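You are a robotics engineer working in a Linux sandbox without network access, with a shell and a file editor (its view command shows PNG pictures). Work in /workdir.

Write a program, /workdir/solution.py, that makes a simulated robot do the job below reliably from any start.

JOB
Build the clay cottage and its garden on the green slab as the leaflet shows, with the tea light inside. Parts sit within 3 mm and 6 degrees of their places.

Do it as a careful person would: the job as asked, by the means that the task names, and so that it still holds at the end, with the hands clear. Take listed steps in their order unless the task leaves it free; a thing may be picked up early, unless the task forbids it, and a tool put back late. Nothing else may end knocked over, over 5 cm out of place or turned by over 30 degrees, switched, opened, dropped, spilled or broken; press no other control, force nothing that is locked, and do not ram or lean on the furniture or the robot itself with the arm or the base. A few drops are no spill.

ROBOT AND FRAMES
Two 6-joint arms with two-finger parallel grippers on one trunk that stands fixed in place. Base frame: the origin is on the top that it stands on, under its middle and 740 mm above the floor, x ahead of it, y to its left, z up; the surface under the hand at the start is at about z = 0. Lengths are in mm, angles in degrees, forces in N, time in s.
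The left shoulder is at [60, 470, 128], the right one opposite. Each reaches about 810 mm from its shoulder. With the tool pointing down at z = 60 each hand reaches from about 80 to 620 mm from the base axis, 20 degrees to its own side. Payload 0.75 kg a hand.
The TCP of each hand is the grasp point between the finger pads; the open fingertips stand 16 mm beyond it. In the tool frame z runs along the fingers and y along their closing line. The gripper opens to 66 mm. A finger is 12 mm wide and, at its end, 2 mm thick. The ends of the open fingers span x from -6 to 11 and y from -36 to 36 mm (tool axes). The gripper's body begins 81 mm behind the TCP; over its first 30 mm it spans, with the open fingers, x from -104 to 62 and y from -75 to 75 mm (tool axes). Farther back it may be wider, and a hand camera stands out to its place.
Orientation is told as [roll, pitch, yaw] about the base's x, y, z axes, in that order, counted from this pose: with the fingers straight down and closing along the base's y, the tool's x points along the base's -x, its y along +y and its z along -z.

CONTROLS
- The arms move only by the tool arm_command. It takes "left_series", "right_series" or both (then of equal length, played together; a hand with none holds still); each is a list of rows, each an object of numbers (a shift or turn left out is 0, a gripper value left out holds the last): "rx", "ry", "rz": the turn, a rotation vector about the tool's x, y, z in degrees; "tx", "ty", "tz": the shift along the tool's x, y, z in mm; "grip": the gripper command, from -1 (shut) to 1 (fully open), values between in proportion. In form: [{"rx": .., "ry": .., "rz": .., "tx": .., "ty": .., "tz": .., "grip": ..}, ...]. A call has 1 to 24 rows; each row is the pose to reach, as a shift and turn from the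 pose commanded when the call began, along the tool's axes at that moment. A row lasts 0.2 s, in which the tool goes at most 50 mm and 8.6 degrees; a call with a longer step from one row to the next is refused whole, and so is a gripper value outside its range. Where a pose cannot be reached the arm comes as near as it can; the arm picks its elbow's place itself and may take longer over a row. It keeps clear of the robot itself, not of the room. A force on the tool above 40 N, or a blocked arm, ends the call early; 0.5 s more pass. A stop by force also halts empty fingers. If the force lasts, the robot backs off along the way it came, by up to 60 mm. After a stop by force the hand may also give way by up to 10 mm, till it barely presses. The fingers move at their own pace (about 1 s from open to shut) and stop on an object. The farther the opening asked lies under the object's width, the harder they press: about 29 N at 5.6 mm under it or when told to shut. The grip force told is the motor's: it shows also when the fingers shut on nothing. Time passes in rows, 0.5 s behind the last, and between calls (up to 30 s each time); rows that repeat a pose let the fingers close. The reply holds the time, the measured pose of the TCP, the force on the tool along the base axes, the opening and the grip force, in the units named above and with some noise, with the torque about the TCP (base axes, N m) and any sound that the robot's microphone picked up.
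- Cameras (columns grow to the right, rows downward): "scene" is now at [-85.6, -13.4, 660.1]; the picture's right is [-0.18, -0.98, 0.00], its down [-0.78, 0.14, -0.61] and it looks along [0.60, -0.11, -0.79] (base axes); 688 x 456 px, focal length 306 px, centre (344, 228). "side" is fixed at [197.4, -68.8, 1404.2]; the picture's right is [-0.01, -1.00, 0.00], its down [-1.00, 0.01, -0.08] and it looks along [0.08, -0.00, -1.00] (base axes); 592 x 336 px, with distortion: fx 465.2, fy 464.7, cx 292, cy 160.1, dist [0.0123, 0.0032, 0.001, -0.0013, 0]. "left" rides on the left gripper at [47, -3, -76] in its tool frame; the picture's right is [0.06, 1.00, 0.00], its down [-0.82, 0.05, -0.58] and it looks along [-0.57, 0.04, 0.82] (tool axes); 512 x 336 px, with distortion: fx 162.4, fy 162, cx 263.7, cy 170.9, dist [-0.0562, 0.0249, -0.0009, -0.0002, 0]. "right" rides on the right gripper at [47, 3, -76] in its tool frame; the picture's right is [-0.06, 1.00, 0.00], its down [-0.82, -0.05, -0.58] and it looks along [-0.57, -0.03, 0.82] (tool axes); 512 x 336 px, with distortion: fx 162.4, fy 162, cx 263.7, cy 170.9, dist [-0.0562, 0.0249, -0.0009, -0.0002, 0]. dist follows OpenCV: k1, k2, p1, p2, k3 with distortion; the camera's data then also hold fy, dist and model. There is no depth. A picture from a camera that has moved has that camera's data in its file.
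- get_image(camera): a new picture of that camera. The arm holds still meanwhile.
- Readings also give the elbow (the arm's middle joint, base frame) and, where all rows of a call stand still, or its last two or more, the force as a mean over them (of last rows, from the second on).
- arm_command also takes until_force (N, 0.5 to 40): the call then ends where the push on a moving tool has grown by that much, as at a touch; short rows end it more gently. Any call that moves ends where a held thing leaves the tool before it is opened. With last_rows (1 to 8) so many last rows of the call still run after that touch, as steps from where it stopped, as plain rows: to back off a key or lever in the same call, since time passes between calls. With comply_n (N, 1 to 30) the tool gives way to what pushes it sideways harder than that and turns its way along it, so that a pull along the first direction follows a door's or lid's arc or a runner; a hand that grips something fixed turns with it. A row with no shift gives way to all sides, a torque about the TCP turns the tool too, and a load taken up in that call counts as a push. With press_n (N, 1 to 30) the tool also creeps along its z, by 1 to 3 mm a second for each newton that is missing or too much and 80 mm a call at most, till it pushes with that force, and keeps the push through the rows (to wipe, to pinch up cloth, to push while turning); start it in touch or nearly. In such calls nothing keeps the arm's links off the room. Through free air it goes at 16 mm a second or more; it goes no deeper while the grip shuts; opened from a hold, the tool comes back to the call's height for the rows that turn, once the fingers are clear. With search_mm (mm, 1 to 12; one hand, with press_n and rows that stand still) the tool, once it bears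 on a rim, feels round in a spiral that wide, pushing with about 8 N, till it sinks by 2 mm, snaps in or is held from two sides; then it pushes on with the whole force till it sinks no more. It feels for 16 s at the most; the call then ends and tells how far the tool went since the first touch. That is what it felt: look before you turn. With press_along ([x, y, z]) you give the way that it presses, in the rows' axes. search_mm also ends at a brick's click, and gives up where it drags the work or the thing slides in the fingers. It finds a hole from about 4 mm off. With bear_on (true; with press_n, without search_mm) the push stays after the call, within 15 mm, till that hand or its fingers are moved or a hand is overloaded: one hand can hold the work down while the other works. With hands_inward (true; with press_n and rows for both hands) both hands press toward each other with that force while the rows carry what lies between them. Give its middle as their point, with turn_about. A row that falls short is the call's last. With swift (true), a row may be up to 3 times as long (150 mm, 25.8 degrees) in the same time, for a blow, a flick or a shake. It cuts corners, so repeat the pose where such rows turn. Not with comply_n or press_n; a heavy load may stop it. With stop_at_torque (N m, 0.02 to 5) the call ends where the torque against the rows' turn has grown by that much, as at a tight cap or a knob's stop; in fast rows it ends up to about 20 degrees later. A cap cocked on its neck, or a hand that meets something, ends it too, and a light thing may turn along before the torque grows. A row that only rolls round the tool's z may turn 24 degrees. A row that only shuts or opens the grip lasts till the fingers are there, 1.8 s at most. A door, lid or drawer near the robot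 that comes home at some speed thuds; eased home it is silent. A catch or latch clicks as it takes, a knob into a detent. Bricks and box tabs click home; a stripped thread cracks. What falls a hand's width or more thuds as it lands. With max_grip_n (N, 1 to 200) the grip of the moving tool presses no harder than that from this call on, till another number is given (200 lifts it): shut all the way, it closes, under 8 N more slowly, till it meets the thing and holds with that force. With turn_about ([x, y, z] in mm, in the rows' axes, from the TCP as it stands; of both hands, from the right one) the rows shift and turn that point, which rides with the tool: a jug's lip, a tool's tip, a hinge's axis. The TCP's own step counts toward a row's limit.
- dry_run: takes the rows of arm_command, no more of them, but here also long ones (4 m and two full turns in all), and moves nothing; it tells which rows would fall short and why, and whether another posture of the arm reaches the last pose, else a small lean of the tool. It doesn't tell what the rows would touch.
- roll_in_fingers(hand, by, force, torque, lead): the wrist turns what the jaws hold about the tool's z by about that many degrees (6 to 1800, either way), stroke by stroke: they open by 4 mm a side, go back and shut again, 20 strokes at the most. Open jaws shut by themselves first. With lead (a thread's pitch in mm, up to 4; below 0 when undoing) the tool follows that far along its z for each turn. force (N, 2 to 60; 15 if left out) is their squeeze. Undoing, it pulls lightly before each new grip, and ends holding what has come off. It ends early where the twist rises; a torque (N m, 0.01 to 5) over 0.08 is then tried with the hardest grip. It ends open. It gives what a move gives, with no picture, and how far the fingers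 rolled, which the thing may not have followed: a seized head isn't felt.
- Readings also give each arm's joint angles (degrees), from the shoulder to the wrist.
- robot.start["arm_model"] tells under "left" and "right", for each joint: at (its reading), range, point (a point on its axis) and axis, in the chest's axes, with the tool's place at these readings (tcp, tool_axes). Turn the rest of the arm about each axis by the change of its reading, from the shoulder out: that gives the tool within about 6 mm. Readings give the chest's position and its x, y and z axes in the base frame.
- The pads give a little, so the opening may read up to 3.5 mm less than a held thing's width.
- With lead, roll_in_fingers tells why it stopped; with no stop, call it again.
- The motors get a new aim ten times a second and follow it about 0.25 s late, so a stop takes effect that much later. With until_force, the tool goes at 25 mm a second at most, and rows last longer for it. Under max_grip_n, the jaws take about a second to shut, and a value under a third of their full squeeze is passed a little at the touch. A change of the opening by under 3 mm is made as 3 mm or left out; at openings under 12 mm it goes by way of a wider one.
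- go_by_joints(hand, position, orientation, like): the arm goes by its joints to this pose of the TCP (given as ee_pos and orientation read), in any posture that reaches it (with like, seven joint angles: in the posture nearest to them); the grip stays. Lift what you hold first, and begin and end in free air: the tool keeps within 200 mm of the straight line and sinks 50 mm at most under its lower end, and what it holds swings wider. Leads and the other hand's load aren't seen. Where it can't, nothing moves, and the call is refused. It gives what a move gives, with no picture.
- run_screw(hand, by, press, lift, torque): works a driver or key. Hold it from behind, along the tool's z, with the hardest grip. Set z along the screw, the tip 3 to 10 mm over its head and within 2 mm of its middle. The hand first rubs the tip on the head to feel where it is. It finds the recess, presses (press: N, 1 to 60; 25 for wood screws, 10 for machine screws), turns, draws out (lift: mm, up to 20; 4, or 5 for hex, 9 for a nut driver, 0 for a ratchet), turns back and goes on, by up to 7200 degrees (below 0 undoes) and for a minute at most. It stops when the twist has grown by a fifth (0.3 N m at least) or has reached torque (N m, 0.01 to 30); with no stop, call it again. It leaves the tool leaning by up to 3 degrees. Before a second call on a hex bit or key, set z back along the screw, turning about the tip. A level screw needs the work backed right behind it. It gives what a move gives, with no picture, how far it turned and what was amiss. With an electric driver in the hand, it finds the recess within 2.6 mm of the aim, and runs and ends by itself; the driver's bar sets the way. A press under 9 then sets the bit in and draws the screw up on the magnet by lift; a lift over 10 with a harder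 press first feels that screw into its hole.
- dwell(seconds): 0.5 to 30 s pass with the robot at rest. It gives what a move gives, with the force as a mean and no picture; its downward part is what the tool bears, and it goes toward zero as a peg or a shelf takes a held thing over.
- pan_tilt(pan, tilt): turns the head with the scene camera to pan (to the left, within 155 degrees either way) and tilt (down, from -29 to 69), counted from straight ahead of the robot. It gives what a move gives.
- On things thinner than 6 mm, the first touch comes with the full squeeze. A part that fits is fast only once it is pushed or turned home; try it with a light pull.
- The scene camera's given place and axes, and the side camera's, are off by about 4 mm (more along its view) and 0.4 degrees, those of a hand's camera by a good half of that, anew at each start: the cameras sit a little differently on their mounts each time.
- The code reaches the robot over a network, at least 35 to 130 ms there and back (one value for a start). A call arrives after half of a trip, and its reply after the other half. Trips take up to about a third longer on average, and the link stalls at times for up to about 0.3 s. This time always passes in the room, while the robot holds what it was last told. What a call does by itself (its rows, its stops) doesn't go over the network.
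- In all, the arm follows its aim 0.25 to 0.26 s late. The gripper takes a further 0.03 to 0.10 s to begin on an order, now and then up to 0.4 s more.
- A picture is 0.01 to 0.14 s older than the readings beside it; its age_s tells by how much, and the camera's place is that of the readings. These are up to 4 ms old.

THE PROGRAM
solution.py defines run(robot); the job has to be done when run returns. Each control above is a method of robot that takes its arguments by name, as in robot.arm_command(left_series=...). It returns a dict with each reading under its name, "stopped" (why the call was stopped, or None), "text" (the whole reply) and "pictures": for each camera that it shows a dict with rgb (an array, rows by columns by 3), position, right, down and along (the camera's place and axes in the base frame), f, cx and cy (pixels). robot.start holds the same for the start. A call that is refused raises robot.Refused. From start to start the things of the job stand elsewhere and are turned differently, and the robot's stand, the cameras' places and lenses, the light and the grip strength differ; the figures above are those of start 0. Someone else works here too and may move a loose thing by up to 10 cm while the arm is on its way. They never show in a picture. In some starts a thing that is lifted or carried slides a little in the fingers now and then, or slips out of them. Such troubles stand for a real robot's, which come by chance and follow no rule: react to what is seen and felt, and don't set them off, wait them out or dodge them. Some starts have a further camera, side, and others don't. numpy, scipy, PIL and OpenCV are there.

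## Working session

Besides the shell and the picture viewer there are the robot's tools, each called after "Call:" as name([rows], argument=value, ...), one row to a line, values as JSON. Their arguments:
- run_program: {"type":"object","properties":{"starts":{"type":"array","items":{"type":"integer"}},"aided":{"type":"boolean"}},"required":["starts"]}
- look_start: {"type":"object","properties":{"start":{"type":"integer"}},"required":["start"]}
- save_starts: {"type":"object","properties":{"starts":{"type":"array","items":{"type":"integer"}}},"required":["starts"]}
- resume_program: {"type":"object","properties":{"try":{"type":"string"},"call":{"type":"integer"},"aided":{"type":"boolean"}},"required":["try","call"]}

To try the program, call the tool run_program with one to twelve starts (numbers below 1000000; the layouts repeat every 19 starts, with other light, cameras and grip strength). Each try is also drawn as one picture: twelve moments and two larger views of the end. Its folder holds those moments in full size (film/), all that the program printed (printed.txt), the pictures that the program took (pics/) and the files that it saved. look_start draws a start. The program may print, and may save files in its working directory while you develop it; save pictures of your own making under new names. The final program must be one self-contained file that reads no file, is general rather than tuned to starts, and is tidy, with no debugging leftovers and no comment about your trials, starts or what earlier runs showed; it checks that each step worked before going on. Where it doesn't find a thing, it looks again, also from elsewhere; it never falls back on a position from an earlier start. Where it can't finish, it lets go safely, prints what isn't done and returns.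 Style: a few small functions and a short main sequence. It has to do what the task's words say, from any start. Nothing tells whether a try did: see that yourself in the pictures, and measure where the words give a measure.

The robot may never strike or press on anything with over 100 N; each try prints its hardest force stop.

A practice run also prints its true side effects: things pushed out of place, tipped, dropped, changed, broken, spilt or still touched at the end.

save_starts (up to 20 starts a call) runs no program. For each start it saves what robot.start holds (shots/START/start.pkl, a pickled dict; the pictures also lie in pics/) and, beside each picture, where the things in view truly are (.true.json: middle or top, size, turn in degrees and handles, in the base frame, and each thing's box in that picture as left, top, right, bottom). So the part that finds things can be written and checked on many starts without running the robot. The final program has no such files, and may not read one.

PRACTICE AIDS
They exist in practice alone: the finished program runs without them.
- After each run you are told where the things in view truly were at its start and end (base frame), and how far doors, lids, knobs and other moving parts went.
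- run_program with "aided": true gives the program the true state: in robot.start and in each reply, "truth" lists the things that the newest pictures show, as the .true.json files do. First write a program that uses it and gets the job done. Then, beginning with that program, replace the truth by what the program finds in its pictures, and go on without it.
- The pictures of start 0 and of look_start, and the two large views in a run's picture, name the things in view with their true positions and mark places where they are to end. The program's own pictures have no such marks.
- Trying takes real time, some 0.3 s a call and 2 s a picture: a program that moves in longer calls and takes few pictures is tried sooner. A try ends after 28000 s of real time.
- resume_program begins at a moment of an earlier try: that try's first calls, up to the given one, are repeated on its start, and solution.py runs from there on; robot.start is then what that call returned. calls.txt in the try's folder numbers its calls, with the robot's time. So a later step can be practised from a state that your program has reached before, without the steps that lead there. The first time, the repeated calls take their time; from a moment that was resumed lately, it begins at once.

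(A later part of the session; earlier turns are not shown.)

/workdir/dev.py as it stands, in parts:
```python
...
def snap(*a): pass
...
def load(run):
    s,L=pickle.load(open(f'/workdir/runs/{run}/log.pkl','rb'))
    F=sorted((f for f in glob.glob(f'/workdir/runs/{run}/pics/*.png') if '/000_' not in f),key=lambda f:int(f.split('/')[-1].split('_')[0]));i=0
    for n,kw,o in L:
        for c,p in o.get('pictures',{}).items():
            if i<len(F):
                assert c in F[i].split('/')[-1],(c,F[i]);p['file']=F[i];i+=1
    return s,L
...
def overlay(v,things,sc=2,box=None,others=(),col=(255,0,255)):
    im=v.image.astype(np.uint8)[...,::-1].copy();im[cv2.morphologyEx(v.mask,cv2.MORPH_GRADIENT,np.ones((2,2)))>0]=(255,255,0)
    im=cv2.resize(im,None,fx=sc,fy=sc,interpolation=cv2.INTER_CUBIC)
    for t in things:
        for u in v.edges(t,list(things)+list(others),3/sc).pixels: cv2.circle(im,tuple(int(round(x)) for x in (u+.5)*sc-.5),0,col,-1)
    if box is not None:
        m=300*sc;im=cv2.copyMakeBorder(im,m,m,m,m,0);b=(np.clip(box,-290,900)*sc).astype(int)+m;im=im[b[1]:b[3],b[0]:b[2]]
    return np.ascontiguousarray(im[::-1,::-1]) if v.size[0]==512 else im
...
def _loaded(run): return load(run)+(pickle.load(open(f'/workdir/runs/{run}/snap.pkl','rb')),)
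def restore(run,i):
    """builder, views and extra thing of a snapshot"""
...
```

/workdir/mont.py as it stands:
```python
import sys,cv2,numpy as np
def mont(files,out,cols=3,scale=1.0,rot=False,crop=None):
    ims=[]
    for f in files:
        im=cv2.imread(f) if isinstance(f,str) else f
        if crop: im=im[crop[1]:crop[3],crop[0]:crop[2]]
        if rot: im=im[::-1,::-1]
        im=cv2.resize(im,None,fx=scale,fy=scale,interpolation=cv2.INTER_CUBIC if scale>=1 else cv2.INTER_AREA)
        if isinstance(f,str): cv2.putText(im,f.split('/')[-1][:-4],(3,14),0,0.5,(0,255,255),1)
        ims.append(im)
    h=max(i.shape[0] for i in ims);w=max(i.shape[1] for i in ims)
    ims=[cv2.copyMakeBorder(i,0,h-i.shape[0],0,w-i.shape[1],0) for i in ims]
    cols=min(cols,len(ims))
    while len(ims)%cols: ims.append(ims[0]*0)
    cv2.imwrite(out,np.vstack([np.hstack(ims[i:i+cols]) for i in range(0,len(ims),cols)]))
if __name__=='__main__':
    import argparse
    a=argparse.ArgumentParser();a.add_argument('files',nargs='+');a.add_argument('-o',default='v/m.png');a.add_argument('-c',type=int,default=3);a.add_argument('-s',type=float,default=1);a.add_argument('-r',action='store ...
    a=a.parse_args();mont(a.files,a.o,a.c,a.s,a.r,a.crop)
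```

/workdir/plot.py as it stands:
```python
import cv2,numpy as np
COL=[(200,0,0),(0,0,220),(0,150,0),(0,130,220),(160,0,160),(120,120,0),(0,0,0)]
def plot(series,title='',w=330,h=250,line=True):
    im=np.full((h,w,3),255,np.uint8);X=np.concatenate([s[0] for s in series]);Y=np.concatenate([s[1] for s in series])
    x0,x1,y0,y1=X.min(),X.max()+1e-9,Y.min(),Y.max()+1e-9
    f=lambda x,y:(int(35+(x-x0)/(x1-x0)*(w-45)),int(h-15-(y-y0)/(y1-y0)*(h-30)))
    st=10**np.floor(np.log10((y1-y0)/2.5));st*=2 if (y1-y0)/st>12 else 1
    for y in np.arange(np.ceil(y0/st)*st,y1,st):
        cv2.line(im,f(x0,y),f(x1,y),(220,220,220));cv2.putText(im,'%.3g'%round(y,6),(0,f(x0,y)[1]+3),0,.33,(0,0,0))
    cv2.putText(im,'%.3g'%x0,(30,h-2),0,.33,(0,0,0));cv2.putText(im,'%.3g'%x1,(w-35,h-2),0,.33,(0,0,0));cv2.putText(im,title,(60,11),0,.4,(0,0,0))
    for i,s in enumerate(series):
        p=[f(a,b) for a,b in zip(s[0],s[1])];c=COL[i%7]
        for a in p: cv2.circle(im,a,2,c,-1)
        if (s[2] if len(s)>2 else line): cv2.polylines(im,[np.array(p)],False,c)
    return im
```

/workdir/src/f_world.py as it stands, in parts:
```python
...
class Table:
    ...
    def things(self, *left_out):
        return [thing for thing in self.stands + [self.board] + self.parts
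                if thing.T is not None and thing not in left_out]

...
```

```bash
cd /workdir && cat src/i_work.py harness.py dev.py sh.py nv.py mk.sh rep.py par.sh
```

```text
# ---------------------------------------------------------------- building

class Builder:
    """Picks the parts up and sets them into their seats."""

    def __init__(self, robot):
        self.arms = left, right = Arm(robot, "left"), Arm(robot, "right")
        left.other, right.other = right, left
        self.table = Table()
        self.lookout = Lookout(robot, self.arms, self.table)

    def park(self):
        """Takes the empty hands out of the scene camera's way."""
        for arm in sorted(self.arms, key=lambda arm: arm.q[0]):
            if not arm.held and np.abs(arm.q - PARKED).max() > 5:
                arm.travel(PARKED, self.table.obstacles())
                arm.anchor(PARKED)
                arm.grip(66)

    def feel(self, arm):
        """Checks by the fingers' opening that the part is still between them."""
        if abs(arm.width - arm.grasp.width + 1.5) > 3.2:
            part, arm.held = arm.held, None
            raise Trouble(f"the {part.kind.name} is not in the {arm.name} hand")

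    def take(self, part, leg):
        """Shuts the leg's hand on the part."""
        arm, grasp, things = leg.arm, leg.grasp, self.table.obstacles(part)
        part.T = Thing(part.kind, leg.start).twin(part.T)
        at, before = (arm.chain.joints(part.T @ grasp.T @ T) for T in (np.eye(4), BACK_OFF))
        openings = np.minimum(grasp.width + np.array([22, 15, NARROWEST_OPENING]), 66)
        arm.grip(max(openings, key=lambda width: min(arm.bare_room(at, things, width), 4)))
        arm.travel(before, things + [part])
        self.lookout.recheck(arm, part)
        arm.settle(part.T @ grasp.T)
        note("at grasp", gap(np.eye(4), inv(part.T @ grasp.T) @ arm.tool)) #dev
        arm.grip(0)
        note("shut", arm.width, gap(np.eye(4), inv(part.T @ grasp.T) @ arm.tool)) #dev
        miss = (inv(arm.tool) @ part.T @ grasp.T)[:3, 3] * (1, 0, 1)
        arm.held, arm.grasp, arm.hold = part, grasp, shift(*miss) @ inv(grasp.T)
        self.feel(arm)

    def let_go(self, arm):
        arm.held = None
        arm.grip(arm.grasp.width + NARROWEST_OPENING)
        arm.glide(arm.tool @ BACK_OFF, trust=0)

    def raise_part(self, arm, rise):
        arm.glide(shift(z=rise) @ arm.tool, 0.15, trust=0)
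        self.feel(arm)

    def carry(self, arm, T):
        part = arm.held
        arm.travel(arm.chain.joints(T @ inv(arm.hold)), self.table.obstacles(part))
        self.feel(arm)
        part.T = arm.tool @ arm.hold

    def watch(self, arm, poses):
        """Views of the held part, from its own hand and from two places of the other, which stays clear of
        the arm as it brings the part into these poses."""
        tools = [T @ inv(arm.hold) @ back for T in poses for back in (np.eye(4), BACK_OFF)]
        keep_off = np.vstack([arm.balls(arm.chain.joints(T), arm.width + NARROWEST_OPENING) for T in tools])
        arm.other.grip(66)
        views = [self.lookout.look(arm)]
        for _ in range(2):
            views.append(self.lookout.observe(arm.other, arm.held, views, keep_off))
        return views

    def set_in(self, leg):
        arm, seat, part, eyes = leg.arm, leg.seat, leg.arm.held, self.lookout
        goal = Thing(part.kind, leg.end).twin(seat.T)
        above = shift(z=seat.gates[0] + HEADROOM) @ goal
        self.carry(arm, above)
        views = self.watch(arm, [above, goal])
        goal = eyes.gauge(arm, views, seat, 6)
        arm.other.travel(views[1].q, self.table.obstacles())

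        def pose(height, x=0, y=0):
            return shift(x, y, height) @ goal @ inv(arm.hold)

        def off():
            return (inv(goal) @ arm.tool @ arm.hold)[:3, 3]

        for gate in seat.gates:
            for attempt in range(5):
                arm.settle(pose(gate + 3.5), 1.2)
                note("over gate", gate, off()) #dev
                if attempt == 0:
                    goal = eyes.gauge(arm, [eyes.look(arm), eyes.look(arm.other)], seat)
                arm.glide(pose(gate - 4.5), 0.05, 0.4)
                note("peck", off()) #dev
                if off()[2] > gate - 3.3:
                    eyes.gauge(arm, [eyes.look(arm), eyes.look(arm.other)], seat) #dev
                    arm.play([arm.chain.joints(pose(gate - 4.5, r * np.cos(i), r * np.sin(i)))
                              for i, r in enumerate(np.r_[1, 2, np.linspace(2.5, 0, 17)])], 0)
                    note("wiggle", off()) #dev
                goal = eyes.gauge(arm, [eyes.look(arm), eyes.look(arm.other)], seat)
                if off()[2] < gate - 2.5:
                    break
                arm.glide(pose(gate + 8), 0.15, 0)
            else:
                raise Trouble(f"the {part.kind.name} doesn't go in")
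        for depth in (2, 5, 8):
            arm.glide(pose(-depth), 0.1, 0)
            note("down", off()) #dev
            goal = eyes.gauge(arm, [eyes.look(arm), eyes.look(arm.other)], seat)
            if off()[2] < 1:
                break
        self.let_go(arm)
        if not eyes.inspect(part, seat):
            note("NOT IN SEAT") #dev

    def bring(self, part, seat):
        """Brings a part into a seat, from where it rests or from the hand that has it."""
        holder = next(((arm, Grasp(inv(arm.hold), arm.grasp.width, 0)) for arm in self.arms if arm.held), None)
        if not holder:
            self.lookout.locate(part)
        legs = route(self.table, self.arms, part, seat, holder)
        note("route", *[x for leg in legs for x in (leg.arm.name, round(lean(leg.grasp.T @ DOWN) * np.sign(-leg.grasp.T[2, 0])), apply(leg.grasp.T, FINGERTIP).round(), "seat" if leg.seat else ">")]) #dev
        for leg in legs:
            arm = leg.arm
            if not arm.held:
                if not arm.other.held:
                    arm.other.travel(PARKED, self.table.obstacles())
                self.take(part, leg)
                if arm.other.held:
                    self.let_go(arm.other)
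                    arm.other.travel(PARKED, self.table.obstacles())
                else:
                    self.raise_part(arm, 14 + HEADROOM)
            if leg.seat:
                self.set_in(leg)
                self.lookout.close_ups = []
            else:
                self.carry(arm, leg.end)
                self.lookout.gauge(arm, self.watch(arm, [leg.end]), span=6)

    def fill(self, seat):
        """Puts a part into a seat, beginning anew from whatever a failed try has left."""
        part = None
        for _ in range(3):
            try:
                for arm in self.arms:
                    if arm.held:
                        self.raise_part(arm, 25)
                    elif arm.room(arm.q, self.table.obstacles()) < 8:
                        arm.grip(arm.width + 10)
                        arm.glide(arm.tool @ BACK_OFF)
                self.park()
                held = [arm.held for arm in self.arms if arm.held]
                if not held:
                    self.lookout.refresh(part)
                parts = held or [part for part in self.table.loose() if part.kind is seat.kind and part.T is not None]
                if not parts:
                    raise Trouble(f"the {seat.kind.name} is not to be seen")
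                part = min(parts, key=lambda part: apart(part.T, seat.T)[0])
                note("==== FILL", seat.kind.name) #dev
                self.bring(part, seat)
                self.table.built[seat] = part
                return
            except Trouble as trouble:
                print(f"Trying again: {trouble}.")
                note("TROUBLE", trouble) #dev
        if any(arm.held for arm in self.arms):
            raise Trouble(f"the {seat.kind.name} could not be put in its place")


def run(robot):
    builder = Builder(robot)
    globals()["_B"] = builder #dev
    builder.park()
    builder.lookout.survey()
    for step in builder.table.steps:
        source = builder.table.rack if step[0].kind in RACK_LOAD else builder.table.block
        for seat in sorted(step, key=lambda seat: -apart(seat.T, source.T)[0]):
            builder.fill(seat)
    builder.park()


# ---- development harness
import pickle, time, traceback, builtins
np.set_printoptions(precision=2, suppress=True, linewidth=200)
_LOG = []
_TXT = []
def note(*a):
    _TXT.append('[%d] ' % len(_LOG) + ' '.join('%.2f' % x if isinstance(x, float) else '(' + ' '.join('%g' % (round(float(y), 1 if abs(x).max() > 1 else 2) + 0) for y in x.ravel()) + ')' if isinstance(x, np.ndarray) else str(x) for x in a))
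_SNAP = []; _REAL = {}
def snap(tag, views, extra=None):
    _TXT[-1] += ' #%d' % len(_SNAP)
    _SNAP.append(dict(tag=tag, at=len(_LOG), views=[(v.meta, v.T, v.balls, v.q) for v in views], things=[(t.kind.name, t.T) for t in _B.table.stands + [_B.table.board] + _B.table.parts],
                      extra=extra and (extra.kind.name, extra.T), arms=[(a.chain.errors, a.q, a.width, a.held and _B.table.parts.index(a.held), a.hold) for a in _B.arms]))
class _Tap:
    def __init__(s, r):
        s.r = r; s.start = r.start; s.Refused = r.Refused
    def __getattr__(s, n):
        def f(**kw):
            t0 = time.time()
            try: o = getattr(s.r, n)(**kw); _REAL[n] = _REAL.get(n, 0) + np.array([1, time.time() - t0])
            except s.Refused as e:
                _LOG.append((n, kw, {'refused': str(e)})); note('REFUSED', e); raise
            d = {k: v for k, v in o.items() if k not in ('pictures', 'text')}
            d['text'] = '\n'.join(l for l in o['text'].split('\n') if not l.startswith(('t:', 'left_', 'right_', 'chest', 'head', 'left joints allow', 'right joints allow')))
            if n != 'get_image' and (d['text'] or o['stopped']): note('TEXT', o['stopped'], '|', d['text'])
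            d['pictures'] = {c: {k: v for k, v in p.items() if k != 'rgb'} for c, p in (o.get('pictures') or {}).items()}
            _LOG.append((n, kw, d))
            return o
        return f
_run = run
def run(robot):
    t = time.time(); c = time.process_time()
    try: _run(_Tap(robot))
    except Exception:
        note(traceback.format_exc()); print(traceback.format_exc()[-400:])
    finally:
        note('real', time.time() - t, 'cpu', time.process_time() - c, *[x for kv in _REAL.items() for x in kv])
        pickle.dump((robot.start, _LOG), open('log.pkl', 'wb')); open('notes.txt', 'w').write('\n'.join(_TXT) + '\n'); pickle.dump(_SNAP, open('snap.pkl', 'wb'))
import glob,pickle,json,time,sys
_LOG=[];VERBOSE=False
def note(*a):
    if VERBOSE: print(*[round(x,2) if isinstance(x,float) else x for x in a])
def snap(*a): pass
for _f in sorted(glob.glob('/workdir/src/[a-y]_*.py')): exec(compile(open(_f).read(),_f,'exec'))
np.set_printoptions(precision=2,suppress=True,linewidth=200)
NAMES={'garden slab':SLAB,'tea light':LIGHT,'back wall':BACK,'doorway wall':FRONT,'clay door':DOOR,'gable':GABLE,'roof':ROOF,'chimney':CHIMNEY,'trunk':TRUNK,'crown':CROWN,'fence':FENCE,'toadstool':TOADSTOOL,'board':BOARD}
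def true_things(tr):
    out=[]
    for t in tr:
        k=[v for n,v in NAMES.items() if n in t['name']]
        if not k: continue
        k=k[0];th=Thing(k,shift(*t['centre'])@turn(z=t['yaw'] if k is not BOARD else -90)@shift(*-k.solid.middle));th.tilt=t['tilt'];out.append(th)
        if k is BOARD: out.pop()
        if k is DOOR:
            c=np.array(t['centre'])+[115,-230,0];out+=[Thing(BOARD,shift(c[0],c[1],9)@turn(z=-90)),Thing(RACK,shift(c[0],c[1]+230,27)@turn(z=-90)),Thing(BLOCK,shift(c[0]-10,c[1]-355,27)@turn(z=-90))]
            out[-1].tilt=out[-2].tilt=out[-3].tilt=0
    return out
class Fake:
    def __init__(s,n): s.start=pickle.load(open(f'/workdir/shots/{n}/start.pkl','rb'))
def shot_truth(n): return true_things(json.load(open(glob.glob(f'/workdir/shots/{n}/pics/*scene.true.json')[0]))['things'])
import os
from mont import mont
from plot import plot
def load(run):
    s,L=pickle.load(open(f'/workdir/runs/{run}/log.pkl','rb'))
    F=sorted((f for f in glob.glob(f'/workdir/runs/{run}/pics/*.png') if '/000_' not in f),key=lambda f:int(f.split('/')[-1].split('_')[0]));i=0
    for n,kw,o in L:
        for c,p in o.get('pictures',{}).items():
            if i<len(F):
                assert c in F[i].split('/')[-1],(c,F[i]);p['file']=F[i];i+=1
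    return s,L
def withrgb(p): return dict(p,rgb=cv2.imread(p['file'])[...,::-1].copy())
def run_views(run):
    s,L=load(run);r=type('R',(),dict(start=s));A={h:Arm(r,h) for h in('left','right')};V=[]
    for n,kw,o in L:
        if 'left_ee_pos' in o:
            for a in A.values(): a.read(o)
        if n=='get_image':
            c=kw['camera'];p=withrgb(o['pictures'][c])
            if c=='scene': v=View(p,camera_pose(p))
            else: a=A[c];v=View(p,a.tool@a.lens);v.mask_fingers(a.lens,a.width,3);v.q=a.q
            v.cam=c;v.truth=o.get('truth');v.pic=p;V.append(v)
    return A,V
def overlay(v,things,sc=2,box=None,others=(),col=(255,0,255)):
    im=v.image.astype(np.uint8)[...,::-1].copy();im[cv2.morphologyEx(v.mask,cv2.MORPH_GRADIENT,np.ones((2,2)))>0]=(255,255,0)
    im=cv2.resize(im,None,fx=sc,fy=sc,interpolation=cv2.INTER_CUBIC)
    for t in things:
        for u in v.edges(t,list(things)+list(others),3/sc).pixels: cv2.circle(im,tuple(int(round(x)) for x in (u+.5)*sc-.5),0,col,-1)
    if box is not None:
        m=300*sc;im=cv2.copyMakeBorder(im,m,m,m,m,0);b=(np.clip(box,-290,900)*sc).astype(int)+m;im=im[b[1]:b[3],b[0]:b[2]]
    return np.ascontiguousarray(im[::-1,::-1]) if v.size[0]==512 else im
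def cal_views(run):
    A,V=run_views(run);th=true_things(V[0].truth);E,VT,TT=pickle.load(open(f'/workdir/runs/{run}/cal.pkl','rb'))
    for a,e in zip(A.values(),E): a.chain=Chain(a.chain.side,e)
    for t,T in zip(th+V,TT+VT): t.T=T
    for v in V[1:]: v.mask[3:-3,3:-3]=0;v.mask_fingers(A[v.cam].lens,66,0)
    return A,V,th
KINDS={k.name:k for k in (SLAB,RACK,BLOCK,BOARD,*GRASPS)}
@functools.cache
def _loaded(run): return load(run)+(pickle.load(open(f'/workdir/runs/{run}/snap.pkl','rb')),)
def restore(run,i):
    """builder, views and extra thing of a snapshot"""
    s,L,S=_loaded(run);S=S[i];B=Builder(type('R',(),dict(start=s)));W=B.table
    for t,(n,T) in zip(W.stands+[W.board]+W.parts,S['things']): t.T=T
    for a,(e,q,w,h,hold) in zip(B.arms,S['arms']): a.chain=Chain(a.chain.side,e);a.q=a.target=a.aim=q;a.width=w;a.held=None if h is None else W.parts[h];a.hold=hold
    V=[]
    for m,T,balls,q in S['views']:
        o=L[m[0]][2];v=View(withrgb(o['pictures'][m[1]]),T,balls);v.q=q;v.cam=m[1];v.truth=o.get('truth');v.meta=m
        if m[1]!='scene': v.mask_fingers(*m[2:])
        V.append(v)
    return B,V,S['extra'] and Thing(KINDS[S['extra'][0]],S['extra'][1])
"""sh.py run snap[,snap..] [half-size px] [scale] [raw]: overlays"""
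from dev import *
run=sys.argv[1];h=int(sys.argv[3]) if len(sys.argv)>3 else 60;sc=int(sys.argv[4]) if len(sys.argv)>4 else 4;mode=sys.argv[5] if len(sys.argv)>5 else 'o';ims=[]
for i in sys.argv[2].split(','):
    i,_,sel=i.partition(':');B,V,x=restore(run,int(i));th=B.table.things()
    if x:
        same=[t for t in th if t.kind is x.kind]
        if same: th.remove(min(same,key=lambda t:apart(t.T,x.T)[0]))
        th.append(x)
    if sel: V=[V[int(c)] for c in sel]
    for m in mode:
        for v in V:
            c=v.project(x.middle)[0].round() if x else None
            ims.append(overlay(v,th if m=='o' else [],sc,np.r_[c-h,c+h] if h else None))
mont(ims,'v/m.png',max(1,1560//ims[0].shape[1]))
"""nv.py run [from-pattern [to-pattern]] : compact notes"""
import sys,re
L=open(f'/workdir/runs/{sys.argv[1]}/notes.txt').read().split('\n');out=[]
for l in L:
    l=re.sub(r' doubt \([^)]*\)','',l)
    if '-c' not in sys.argv: l=re.sub(r' corr \([^)]*\)','',l)
    l=re.sub(r'(\(|(?<=\d) )(-?\d+\.\d\d)(?=[ )])',lambda m:m[1]+'%g'%(round(float(m[2]),1)+0),l) if 'gauge' in l or 'shut' in l else l
    out.append(l)
a,b=(int(x) for x in sys.argv[2:4])
print('\n'.join(l for l in out if l[:1]=='[' and a<=int(l[1:l.index(']')])<=b))
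#!/bin/bash
cd /workdir; cat src/*.py harness.py > solution.py; python -m py_compile solution.py && date
"""usage: python rep.py file <<EOF  with blocks  <<<<\nold\n====\nnew\n>>>>"""
import sys,re
t=sys.stdin.read();f=sys.argv[1] if len(sys.argv)>1 else None
for m in re.finditer(r'^<<<<(.*?)\n(.*?)^====\n(.*?)^>>>>',t,re.S|re.M):
    if m[1].strip(): f=m[1].strip()
    s=open(f).read();old,new=m[2],m[3]
    if '\n...\n' in old:
        a,b=old.split('\n...\n');
        if s.count(a+'\n')!=1: print('FAIL start',s.count(a+'\n'),f,a[:80]);continue
        i=s.index(a+'\n');j=s.find(b,i+len(a))
        if j<0: print('FAIL end',f,b[:80]);continue
        s=s[:i]+new+s[j+len(b):]
    elif s.count(old)!=1: print('FAIL',s.count(old),f,old[:100]);continue
    else: s=s.replace(old,new)
    open(f,'w').write(s)
#!/bin/bash
# par.sh script args... : one process per arg, two at a time
export OMP_NUM_THREADS=1 OPENBLAS_NUM_THREADS=1; s=$1; shift; printf '%s\n' "$@" | xargs -P2 -n1 python $s
```

View /workdir/start0/pics/000_scene.png

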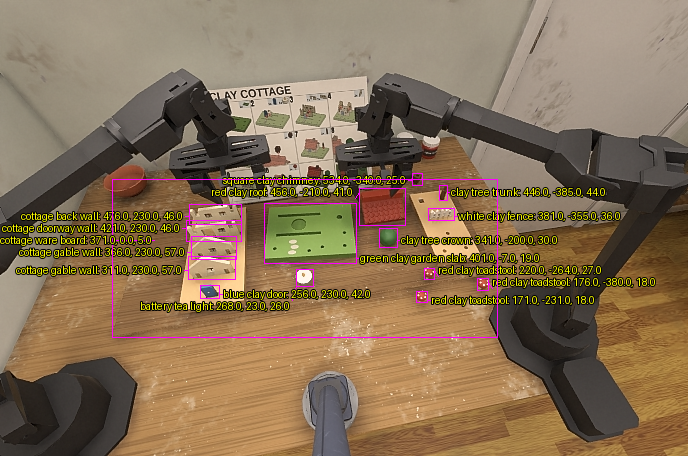

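```bash
cd /workdir && ls v | head -80; ls runs/013_start7 ; cat runs/013_start7/printed.txt | head; python nv.py 013_start5 0 420 | cut -c1-220 | head -90
```

```text
a.png
b.png
c.png
left.pkl
left2.pkl
m.png
right.pkl
sc0.png
sc12.png
sc18.png
sc6.png
calls.txt
film
film.png
log.pkl
notes.txt
pics
printed.txt
snap.pkl
solution.py
Trying again: the tea light is not where it was seen.
Trying again: the crown doesn't go in.
[6] stand slab (305.3 -47 29) 0.87
[6] stand rack (260 182.2 27) 0.43
[6] stand block (305.6 -400.2 27) 0.75
[30] cal left (0.83 0.92 0.86 0.84 0.81 0.83 0.83)
[40] cal (0.3 -0.4 -0.1 -1.3 2 2.2 0.6 1.8 -0.4 0.4 0.3 -0.1 -2.2 -0.9 4 -0.2 0.1 0) (0.23 0.16 0.24 0.04 0.04 0.04) (262.1 182.9 27) #0
[66] cal right (0.85 0.83 0.51 0.9 0.82 0.83 0.81)
[75] cal (-0.1 -0.1 -0.6 1.1 -3.4 -3.9 -19.2 0.6 -0.8 0 0.4 0 1.2 0.1 0.6 -0.1 -0.1 0) (0.35 0.5 0.25 0.1 0.12 0.06) (305.7 -401.5 27) #1
[77] spot back wall (365.7 183.6 46) 0.00 0.59
[77] spot doorway wall (333 -626.5 4) 90.00 0.35
[77] spot gable (255.4 183 57.5) 0.00 0.69
[77] spot gable (310.4 -630.6 4) 90.00 0.36
[77] spot door (194.2 178.9 54.2) 0.00 0.51
[77] spot roof (400.9 -257.3 41) 0.00 0.78
[77] spot trunk (387.9 -429.2 44) 0.00 0.57
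[77] spot fence (325.6 -402 36) 0.00 0.53
[77] spot crown (285.7 -246.5 30) 0.00 0.86
[77] spot tea light (62.9 -126.6 23.3) 24.00 0.80
[77] spot chimney (374.2 -334.6 19) 90.00 0.40
[77] spot toadstool (144.3 -340 17.7) 135.00 0.62
[77] spot toadstool (211.4 -210.2 26.7) 135.00 0.63
[77] spot toadstool (141.2 -238.4 26.7) 135.00 0.58 #2
[78] refresh sl88 ra51 bl77 ba59 ga68 do50 ro77 tr53 fe52 cr85 te80 to61 to64 to58
[78] spot doorway wall (332.8 -626.7 4) 90.00 0.35
[78] spot gable (310.4 -630 4) 90.00 0.36
[78] spot chimney (374.7 -332.3 25) 180.00 0.42 #3
[78] ==== FILL tea light
[84] locate tea light (64.3 -128.4 18.1) 0.36 0.59 from (62.9 -126.6 23.3) #4
[84] route right 0 (0 0 13) seat
[89] recheck (-0.3 -0.3 1.3 -0.5 0 -0.1) 0.65 #5
[96] at grasp (0.4 1.2 -1.1 -0.4 0 0.3)
[97] shut 36.40 (0.4 1.1 -1.1 -0.3 0 0.3)
[107] gauge slip (-0.9 -0.6 2.1 0.2 -0.9 0) merit 0.45 off (-3.3 -2.6 16.3 -0.3 -0.8 0) #6
[110] over gate 6 (0.1 0.3 10.2)
[112] gauge slip (0.2 -0.1 -0.3 0.3 0.1 -0.2) merit 0.45 off (-0.3 1.1 10.3 -0.3 0.2 0) #7
[113] peck (3.7 1.2 6.7)
[115] gauge slip (-0.1 0 0.1 0 -0.3 -0.3) merit 0.47 off (3.5 2.1 6.4 -0.3 -0.7 0) #8
[116] wiggle (4.3 2.1 6.1)
[118] gauge slip (-0.2 0 0 0.1 -0.7 -0.4) merit 0.48 off (4.4 2.9 6.2 0 -1.5 0) #9
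[121] over gate 6 (0.9 -0.2 10)
[122] peck (0.8 -1.4 0.6)
[124] gauge slip (-0.1 -0.1 0.2 0.2 0 0.3) merit 0.58 off (0.2 -0.7 0.4 -0.5 0.2 0) #10
[125] down (0.9 -1.3 -0.2)
[127] gauge slip (-0.2 0.3 0 -0.8 -0.9 0.4) merit 0.57 off (0.8 -0.1 -0.1 0.4 -1.2 0) #11
[131] inspect 0.69 (0.41 -0.06 0.34 -0.28 -0.2 0) #12
[139] refresh sl88 ra51 bl77 ba59 ga68 do51 ro77 tr54 fe52 cr86 te82 ch39 to60 to63 to58
[139] spot doorway wall (333.2 -626.6 4) 90.00 0.35
[139] spot gable (31.3 5.1 42.5) 0.00 0.44 #13
[139] ==== FILL door
[139] no way (4.9 -20 105.7 -0.1 85.1 0.1) (62 -5.9 118.9 8.3 57.2 -43) 28.60 17.27
[139] no way (4.9 -20 105.7 -0.1 85.1 0.1) (61.2 -4.6 117.5 10.9 60.2 -64.8) 28.60 23.55
[146] locate door (200.5 183.3 43.1) 1.87 0.46 from (194.2 178.9 54.2) #14
[146] route left 0 (0 0 41) seat
[150] recheck (-0.24 0.33 0.35 0.15 -0.18 0.1) 0.71 #15
[153] at grasp (0.41 -0.26 -0.39 -0.07 0.14 0.43)
[154] shut 7.00 (0.4 -0.9 -0.1 0 0.1 0.4)
[166] gauge slip (-1.3 0.1 1.3 0 -1.6 -0.3) merit 0.47 off (0.5 1 28.1 -0.2 -1.4 0.3) #16
[172] over gate 14 (-0.3 0.4 17.2)
[174] gauge slip (0.6 -0.6 -1 0.1 -0.1 0.2) merit 0.49 off (-0.4 0 18 0.2 -0.2 -0.2) #17
[175] peck (0.1 -0.3 8.9)
[177] gauge slip (0.1 0.1 -0.2 -0.1 -0.1 -0.1) merit 0.50 off (0.7 0 8.8 0.3 0 0) #18
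[179] over gate 4 (-0.5 -0.2 8.6)
[181] gauge slip (0 0.1 0 -0.1 -0.1 -0.1) merit 0.48 off (0.1 0 8.4 0.1 0.2 0.1) #19
[182] peck (0.16 -0.04 -0.24)
[184] gauge slip (0.5 -0.3 0.1 0.4 0.7 -0.2) merit 0.56 off (0.1 -0.2 -0.5 -0.2 0.5 0.3) #20
[185] down (-0.5 -0.1 -1.3)
[187] gauge slip (0.3 -0.4 0 0 0.2 0.5) merit 0.56 off (-0.3 -0.3 -1.5 -0.3 0.4 -0.5) #21
[191] inspect 0.56 (-0.4 -0.1 -1.2 -0.4 1.3 -0.5) #22
[198] refresh sl87 ra51 bl78 ba59 ga66 ga43 do63 ro77 tr53 fe51 cr86 te81 ch41 to61 to64 to57
[198] spot doorway wall (307.7 163 58) 0.00 0.37 #23
[198] ==== FILL back wall
[206] locate back wall (364.9 182.9 46.5) 0.21 0.59 from (365.7 183.6 46) #24
[206] route left 15 (0 0 47) seat
[211] recheck (0.08 0.1 -0.76 0.05 -0.15 -0.07) 0.91 #25
[214] at grasp (0.63 -0.1 -0.5 0.11 0 -0.58)
[215] shut 7.50 (0.6 0 -0.4 0.1 0 -0.6)
[226] gauge slip (0.7 1.1 -0.6 -1.2 -0.1 0.8) merit 0.48 off (-1 -0.3 25.9 1.3 0.2 -0.3) #26
[230] over gate 10 (-0.3 1.1 13.4)
[232] gauge slip (0.6 0 -0.7 -0.1 0.5 -0.3) merit 0.55 off (-0.3 1.1 14 0.3 0.6 0.3) #27
[233] peck (2.8 1.4 7.6)
[235] gauge slip (-2.3 -1.4 1.1 1.4 -2.7 -0.3) merit 0.53 off (5.7 0.1 7.2 -1.2 -3.1 0.3) #28
[236] wiggle (0.2 0.6 8.6)
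[238] gauge slip (-0.5 -0.1 -0.1 0.1 -0.6 0.1) merit 0.54 off (1.4 0.5 8.4 0 -0.7 0.1) #29
[240] over gate 10 (0.4 -0.2 14.5)
[241] peck (0.6 0.8 8.8)
[243] gauge slip (0 0 0 0 0 0) merit 0.53 off (0.9 0.7 8.4 0.3 -0.1 0.1) #30
[244] wiggle (0 0.4 3.8)
[246] gauge slip (-0.1 0.1 -0.3 0 0 0.1) merit 0.59 off (0.5 0.2 3.6 0 0.2 -0.2) #31
[247] down (-0.01 0.37 -0.69)
[249] gauge slip (-0.1 -0.1 0.3 0.1 -0.2 -0.1) merit 0.59 off (0.7 0.4 -0.9 -0.1 0 -0.1) #32
[253] inspect 0.57 (0.4 0.59 -0.85 0.54 0.15 -0.02) #33
```

```bash
cd /workdir && cat > /tmp/a.py <<'E'
import sys; sys.path.insert(0,'/workdir')
from dev import *
B,V,x=restore('013_start5',2)
v=V[0]
a=overlay(v,[],3,np.array([150,130,560,340]))
b=overlay(v,B.table.things(),3,np.array([150,130,560,340]))
cv2.imwrite('/workdir/v/m.png',np.vstack([a,b]))
for t in v.truth: print(t['name'],t['centre'],t.get('yaw'),t.get('tilt'))
E
python /tmp/a.py
```

```text
green clay garden slab [311.0, -50.0, 19.0] -90.0 0
battery tea light [70.0, -131.0, 17.0] 130.0 0
cottage back wall [426.0, 180.0, 46.0] -90.0 0
cottage doorway wall [371.0, 180.0, 46.0] -90.0 0
blue clay door [206.0, 180.0, 42.0] -90.0 0
cottage gable wall [316.0, 180.0, 57.0] -90.0 0
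cottage gable wall [261.0, 180.0, 57.0] -90.0 0
red clay roof [406.0, -260.0, 41.0] -90.0 0
square clay chimney [471.0, -388.0, 25.0] 56.0 0
clay tree trunk [396.0, -435.0, 44.0] -90.0 0
clay tree crown [291.0, -250.0, 30.0] -90.0 0
white clay fence [331.0, -405.0, 36.0] -90.0 0
red clay toadstool [148.0, -244.0, 18.0] -2.0 0
red clay toadstool [215.0, -212.0, 27.0] 65.0 0
red clay toadstool [147.0, -342.0, 18.0] -105.0 0
garden pieces block [311.0, -405.0, 18.0] -90.0 0
```

View /workdir/v/m.png

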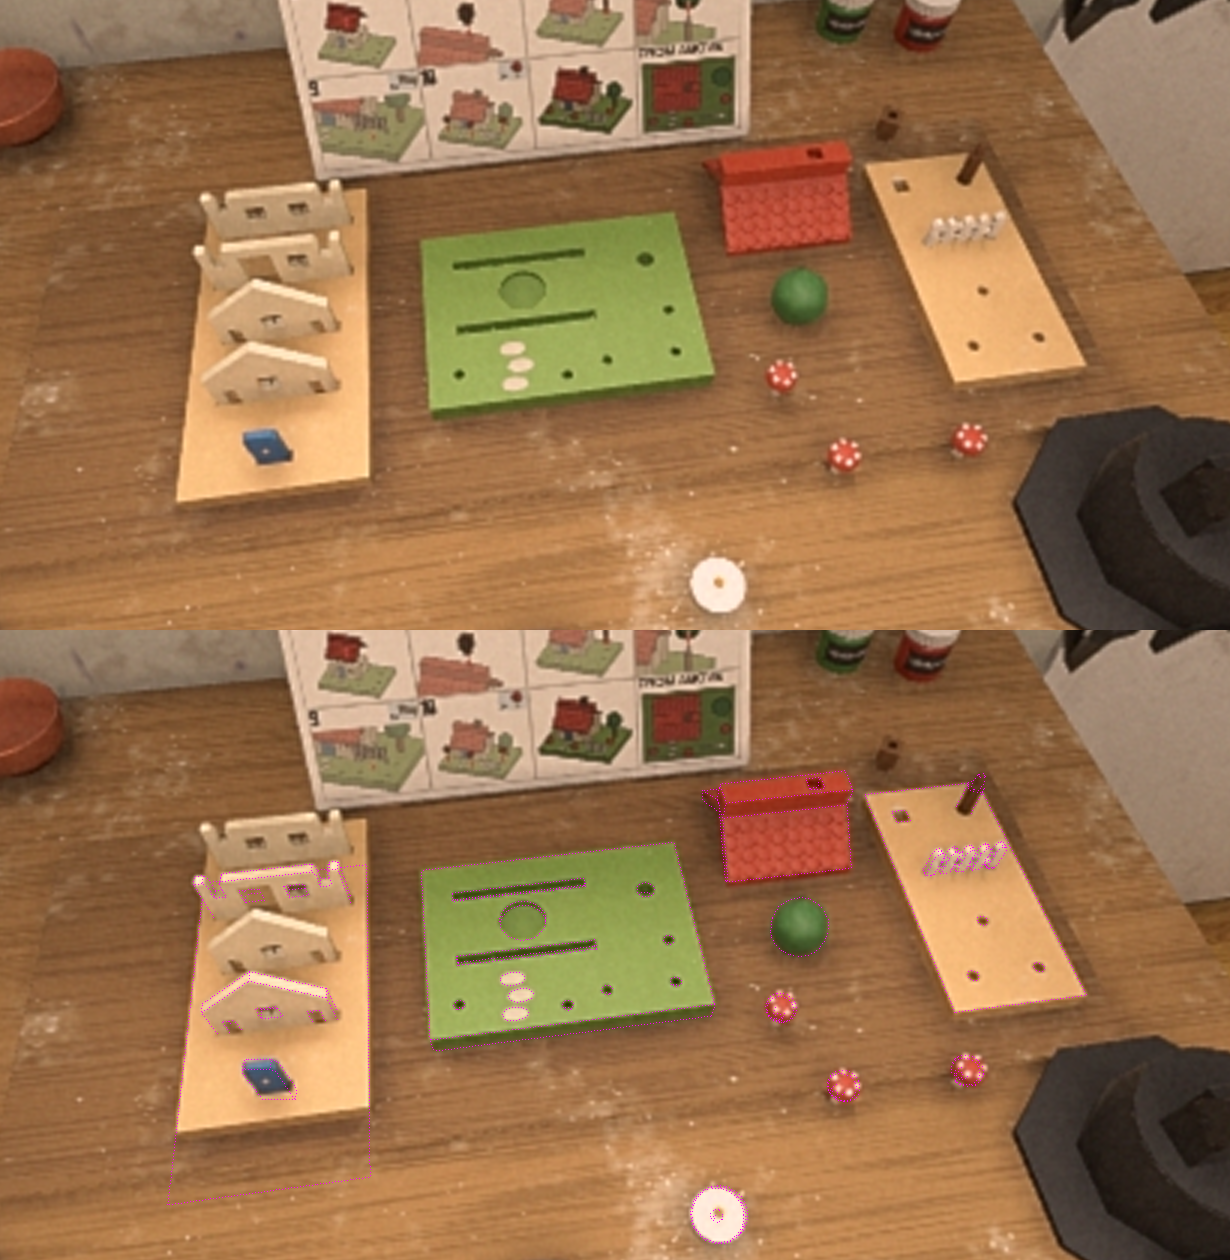

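```bash
cd /workdir && grep -n "FILL\|TROUBLE\|NOT IN" runs/013_start1/notes.txt | cut -c1-150; python nv.py 013_start1 455 620 | cut -c1-200 | head -40
```

```text
23:[77] ==== FILL tea light
38:[132] ==== FILL door
64:[209] ==== FILL back wall
79:[265] ==== FILL doorway wall
98:[330] ==== FILL gable
119:[395] ==== FILL gable
140:[458] ==== FILL roof
147:[490] TROUBLE the right arm is at the end of its reach
148:[493] ==== FILL roof
149:[493] TROUBLE no grasp brings the roof to its place
150:[494] ==== FILL roof
151:[494] TROUBLE no grasp brings the roof to its place
[458] refresh sl89 ra92 bl91 ba71 do69 ga71 ga67 do52 ro83 tr69 fe55 cr88 te64 ch61 to58 to59 to74 #64
[458] ==== FILL roof
[465] locate roof (458.1 -207.7 40.9) 0.19 0.64 from (458.4 -208.7 41) #65
[465] route right 30 (0 0 53) seat
[471] recheck (-0.1 -1.1 0.4 -0.2 -0.2 0) 0.65 #66
[477] at grasp (0.15 -0.65 -0.43 0.21 0 -0.22)
[478] shut 21.80 (1.2 -1 -0.6 0.3 0.3 0.1)
[488] gauge slip (-0.7 -0.5 3.3 89.5 1.4 155.8) merit 0.38 off (-1 -0.9 59.2 -0.6 -1.1 -179.8) #67
[490] TROUBLE the right arm is at the end of its reach
[493] ==== FILL roof
[493] TROUBLE no grasp brings the roof to its place
[494] ==== FILL roof
[494] TROUBLE no grasp brings the roof to its place
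[494] Traceback (most recent call last):
[494] real 1419.78 cpu 87.90 arm_command (285 1046.8) go_by_joints (15 15) pan_tilt (1 1.2) get_image (145 192.6) dwell (48 66.1)
```

```bash
cd /workdir && grep "FILL\|TROUBLE\|NOT IN" runs/013_start6/notes.txt | cut -c1-150 | tr '\n' ' '; echo; grep "FILL\|TROUBLE\|NOT IN" runs/013_start7/notes.txt | cut -c1-150| tr '\n' ' '
```

```text
[84] ==== FILL door [177] ==== FILL tea light [248] ==== FILL back wall [307] ==== FILL doorway wall [375] ==== FILL gable [454] ==== FILL gable [516] ==== FILL roof [572] NOT IN SEAT [579] ==== FILL chimney [629] NOT IN SEAT [636] ==== FILL trunk [701] NOT IN SEAT [708] ==== FILL crown [756] NOT IN SEAT [764] ==== FILL fence [842] ==== FILL toadstool [895] ==== FILL toadstool [981] TROUBLE the toadstool doesn't go in [985] ==== FILL toadstool [1061] ==== FILL toadstool [1068] TROUBLE the right camera gets no view of the toadstool [1071] ==== FILL toadstool [1078] TROUBLE the toadstool is not where it was seen [1082] ==== FILL toadstool [1089] TROUBLE the toadstool is not where it was seen 
[78] ==== FILL tea light [85] TROUBLE the tea light is not where it was seen [89] ==== FILL tea light [156] ==== FILL door [216] ==== FILL back wall [278] ==== FILL doorway wall [344] ==== FILL gable [403] ==== FILL gable [467] ==== FILL roof [514] NOT IN SEAT [520] ==== FILL chimney [572] NOT IN SEAT [579] ==== FILL trunk [622] NOT IN SEAT [628] ==== FILL crown [708] TROUBLE the crown doesn't go in [712] ==== FILL crown [757] ==== FILL fence [822] ==== FILL toadstool [872] ==== FILL toadstool [931] ==== FILL toadstool 
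```

```bash
cd /workdir && python nv.py 013_start6 895 1100 | cut -c1-170 | grep -v "^\[[0-9]*\] gauge slip (-\?0.[0-2] -\?0.[0-2] " | head -70
```

```text
[895] refresh sl91 ra87 bl78 ba28 do45 ga42 ga55 do45 ro65 tr45 fe55 cr64 te45 ch29 to52 to53 to33 #134
[895] ==== FILL toadstool
[902] locate toadstool (173.2 -170.8 18.4) 0.80 0.61 from (174.5 -171.9 17.7) #135
[902] route left 30 (0 0 26) seat
[907] recheck (-0.09 0.28 -0.35 0.73 0.3 0.23) 0.67 #136
[910] at grasp (0.14 -0.51 -0.29 0.03 0.1 0.11)
[911] shut 22.30 (-0.2 -0.4 -0.2 0 0.1 0.1)
[922] gauge slip (0.3 -0.1 0 -0.7 0.5 -0.2) merit 0.63 off (-2.8 0.3 33.4 0.9 0.2 0) #137
[931] over gate 12 (0.6 -1 13.7)
[934] peck (1 0.6 13.2)
[937] wiggle (1.7 -0.4 11.1)
[941] over gate 12 (0.4 -0.6 16)
[942] peck (0.8 0.8 12.6)
[944] gauge slip (0 0 0 -0.1 -0.1 -0.3) merit 0.52 off (1.4 1.2 12.4 0.4 -0.4 0) #141
[945] wiggle (0 1.2 11.4)
[950] over gate 12 (0.4 0 15.4)
[951] peck (0.8 0.5 13)
[954] wiggle (1.1 1.3 11.2)
[962] over gate 12 (-0.1 2.2 18.5)
[963] peck (-0.6 2.1 11.3)
[965] gauge slip (-0.3 0.1 0.1 -0.1 -0.6 0.2) merit 0.50 off (-0.1 2.4 11.2 0.6 -0.7 0) #145
[966] wiggle (1.1 1.5 11.2)
[974] over gate 12 (0.1 -1.2 16.3)
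[975] peck (1.4 0.3 12.3)
[978] wiggle (1.1 -0.3 10.4)
[981] TROUBLE the toadstool doesn't go in
[985] ==== FILL toadstool
[985] route left 31 (1 0 26) seat
[994] gauge slip (-0.3 -0.3 1 0.9 -0.1 -0.4) merit 0.60 off (3.7 0.1 33.5 0 -0.7 0) #149
[999] over gate 12 (0.9 -0.1 15.4)
[1001] gauge slip (0.3 0.2 -1 -0.7 0.1 0.5) merit 0.51 off (0.6 0.3 15.5 0.9 0.2 0) #150
[1002] peck (1.2 -0.6 10.2)
[1004] gauge slip (0 0 0 -0.1 0 0) merit 0.53 off (2.1 -0.2 10.5 0.3 -0.3 0) #151
[1005] wiggle (1.9 0.2 10.5)
[1007] gauge slip (0.1 0 -0.1 0.1 0.2 -0.1) merit 0.55 off (2.3 0.5 10.5 0.2 -0.2 0) #152
[1012] over gate 12 (-0.6 0.6 15.6)
[1013] peck (0.3 1.2 12.3)
[1016] wiggle (1.6 0.2 13.2)
[1021] over gate 12 (0.3 0.9 16.3)
[1022] peck (0.4 1.3 13)
[1024] gauge slip (0.1 0 -0.1 -0.1 0.2 -0.2) merit 0.51 off (0.7 1.8 13.1 0.5 0.1 0) #155
[1025] wiggle (-0.4 0.7 11.2)
[1027] gauge slip (0.3 0 -0.1 0.2 0.7 -0.1) merit 0.48 off (-0.4 0.9 11.4 -0.1 0.6 0) #156
[1031] over gate 12 (0.7 -0.3 16.3)
[1032] peck (0.2 -1.2 10.3)
[1034] gauge slip (-0.3 0 0.3 -0.3 -0.6 -0.1) merit 0.56 off (1.1 -0.2 10.6 0.5 -0.7 0) #157
[1035] wiggle (-0.7 -0.7 11.6)
[1041] over gate 12 (0.4 0.2 15.1)
[1042] peck (-0.6 -0.1 10)
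[1044] gauge slip (0.1 0 0.1 -0.3 0.7 0) merit 0.55 off (-0.7 0.2 9.5 0.3 0.5 0) #159
[1045] wiggle (-1.1 -0.6 4.4)
[1047] gauge slip (0 -0.1 -0.3 0.2 -0.5 -0.5) merit 0.53 off (-0.5 -0.9 4.5 -0.8 -0.4 0) #160
[1048] down (-1.2 -1.1 -0.7)
[1054] inspect 0.71 (-0.34 -0.07 -0.44 -0.66 0.96 0) #162
[1061] refresh sl87 ra88 bl79 ba29 do45 ga42 ga50 do45 ro61 tr45 fe51 cr60 te45 ch28 to51 to45 to35 #163
[1061] ==== FILL toadstool
[1064] TEXT None | right hand out of reach, approached as far as the arm can: row 15 (row 15: the arm would meet the robot's body; short by 3.0 mm and 7.0 degrees)
[1065] TEXT None | right hand out of reach, approached as far as the arm can: row 2 (row 2: the arm would meet the robot's body; short by 2.0 mm and 7.0 degrees)
[1066] TEXT None | right hand out of reach, approached as far as the arm can: row 17 (row 17: the arm would meet the robot's body; short by 2.0 mm and 3.0 degrees)
[1067] TEXT None | right hand out of reach, approached as far as the arm can: row 2 (row 2: the arm would meet the robot's body; short by 3.0 mm and 7.0 degrees)
[1068] TROUBLE the right camera gets no view of the toadstool
[1071] refresh sl87 ra88 bl78 ba28 do45 ga40 ga53 do45 ro62 tr45 fe51 cr60 te45 ch29 to53 to45 to35
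[1071] spot toadstool (443.6 -53.8 35.5) 0.00 0.66 #164
[1071] ==== FILL toadstool
[1078] locate toadstool (442.5 -43.2 41.2) 1.17 0.17 from (443.6 -53.8 35.5) #165
[1078] TROUBLE the toadstool is not where it was seen
[1082] refresh sl86 ra87 bl79 ba28 do45 ga38 ga52 do45 ro62 tr45 fe51 cr59 te45 ch29 to66 to45 to35
[1082] spot toadstool (443.6 -53.8 35.5) 0.00 0.67 #166
[1082] ==== FILL toadstool
[1089] locate toadstool (442.9 -44.7 40.2) 0.66 0.16 from (443.6 -53.8 35.5) #167
```

```bash
cd /workdir && python - <<'E'
from dev import *
for run in ('013_start6','013_start7'):
    s,L,S=_loaded(run) if False else (load(run)+(pickle.load(open(f'runs/{run}/snap.pkl','rb')),))
    import collections
    d=collections.defaultdict(list)
    for i,x in enumerate(S):
        if x['extra']: d[x['extra'][0]].append('%d%s%d'%(i,x['tag'][0],len(x['views'])))
    for k,v in d.items(): print(run[-1],k,' '.join(a for a in v if not a.endswith('g2')))
tr=s['truth']
for t in tr: print(t['name'],t['size'])
E
```

```text
6 door 4l2 5r3 6g3 17i2
6 tea light 19l2 20r3 21g3 28i2
6 back wall 30l2 31r3 32g3 37i2
6 doorway wall 39l2 40r3 41g3 48i2
6 gable 50l2 51r3 52g3 61i2 63l2 64r3 65g3 71i2
6 roof 73l2 74r3 75g3 80i2
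6 chimney 82l2 83r3 84g3 90i2
6 trunk 92l2 93r3 94g3 103i2
6 crown 105l2 106r3 107g3 113i2
6 fence 115l2 116r3 117g3 118r4 119g3 124i2
6 toadstool 126l2 127r3 128g3 133i2 135l2 136r3 137g3 149g3 162i2 165l2 167l2
7 tea light 4l2 6l2 7r3 8g3 15i2
7 door 17l2 18r3 19g3 25i2
7 back wall 27l2 28r3 29g3 35i2
7 doorway wall 37l2 38r3 39g3 45i2
7 gable 47l2 48r3 49g3 55i2 57l2 58r3 59g3 65i2
7 roof 67l2 68r3 69g3 74i2
7 chimney 76l2 77r3 78g3 85i2
7 trunk 87l2 88r3 89g3 93i2
7 crown 95l2 96r3 97g3 109g3 115i2
7 fence 117l2 118r3 119g3 124i2
7 toadstool 126l2 127r3 128g3 132i2 134l2 135r3 136g3 141i2 143l2 144r3 145g3 151i2
green clay garden slab [225.0, 165.0, 20.0]
battery tea light [38.0, 38.0, 34.0]
cottage back wall [114.0, 8.0, 62.0]
cottage doorway wall [114.0, 8.0, 62.0]
blue clay door [24.0, 8.0, 54.0]
cottage gable wall [92.0, 8.0, 85.0]
cottage gable wall [92.0, 8.0, 85.0]
red clay roof [113.0, 108.0, 64.0]
square clay chimney [20.0, 20.0, 32.0]
clay tree trunk [14.0, 14.0, 62.0]
clay tree crown [46.0, 46.0, 42.0]
white clay fence [64.0, 8.0, 42.0]
red clay toadstool [23.0, 23.0, 37.0]
red clay toadstool [23.0, 23.0, 37.0]
red clay toadstool [23.0, 23.0, 37.0]
cottage ware board [880.0, 330.0, 9.0]
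```

```bash
cd /workdir && python sh.py 013_start7 77,78 26 5 ro && cp v/m.png v/a.png && python sh.py 013_start6 83,84 26 5 ro && python -c "
import cv2,numpy as np
cv2.imwrite('v/m.png',np.vstack([cv2.imread('v/a.png'),cv2.imread('v/m.png')]))"
```

```text
(no output)
```

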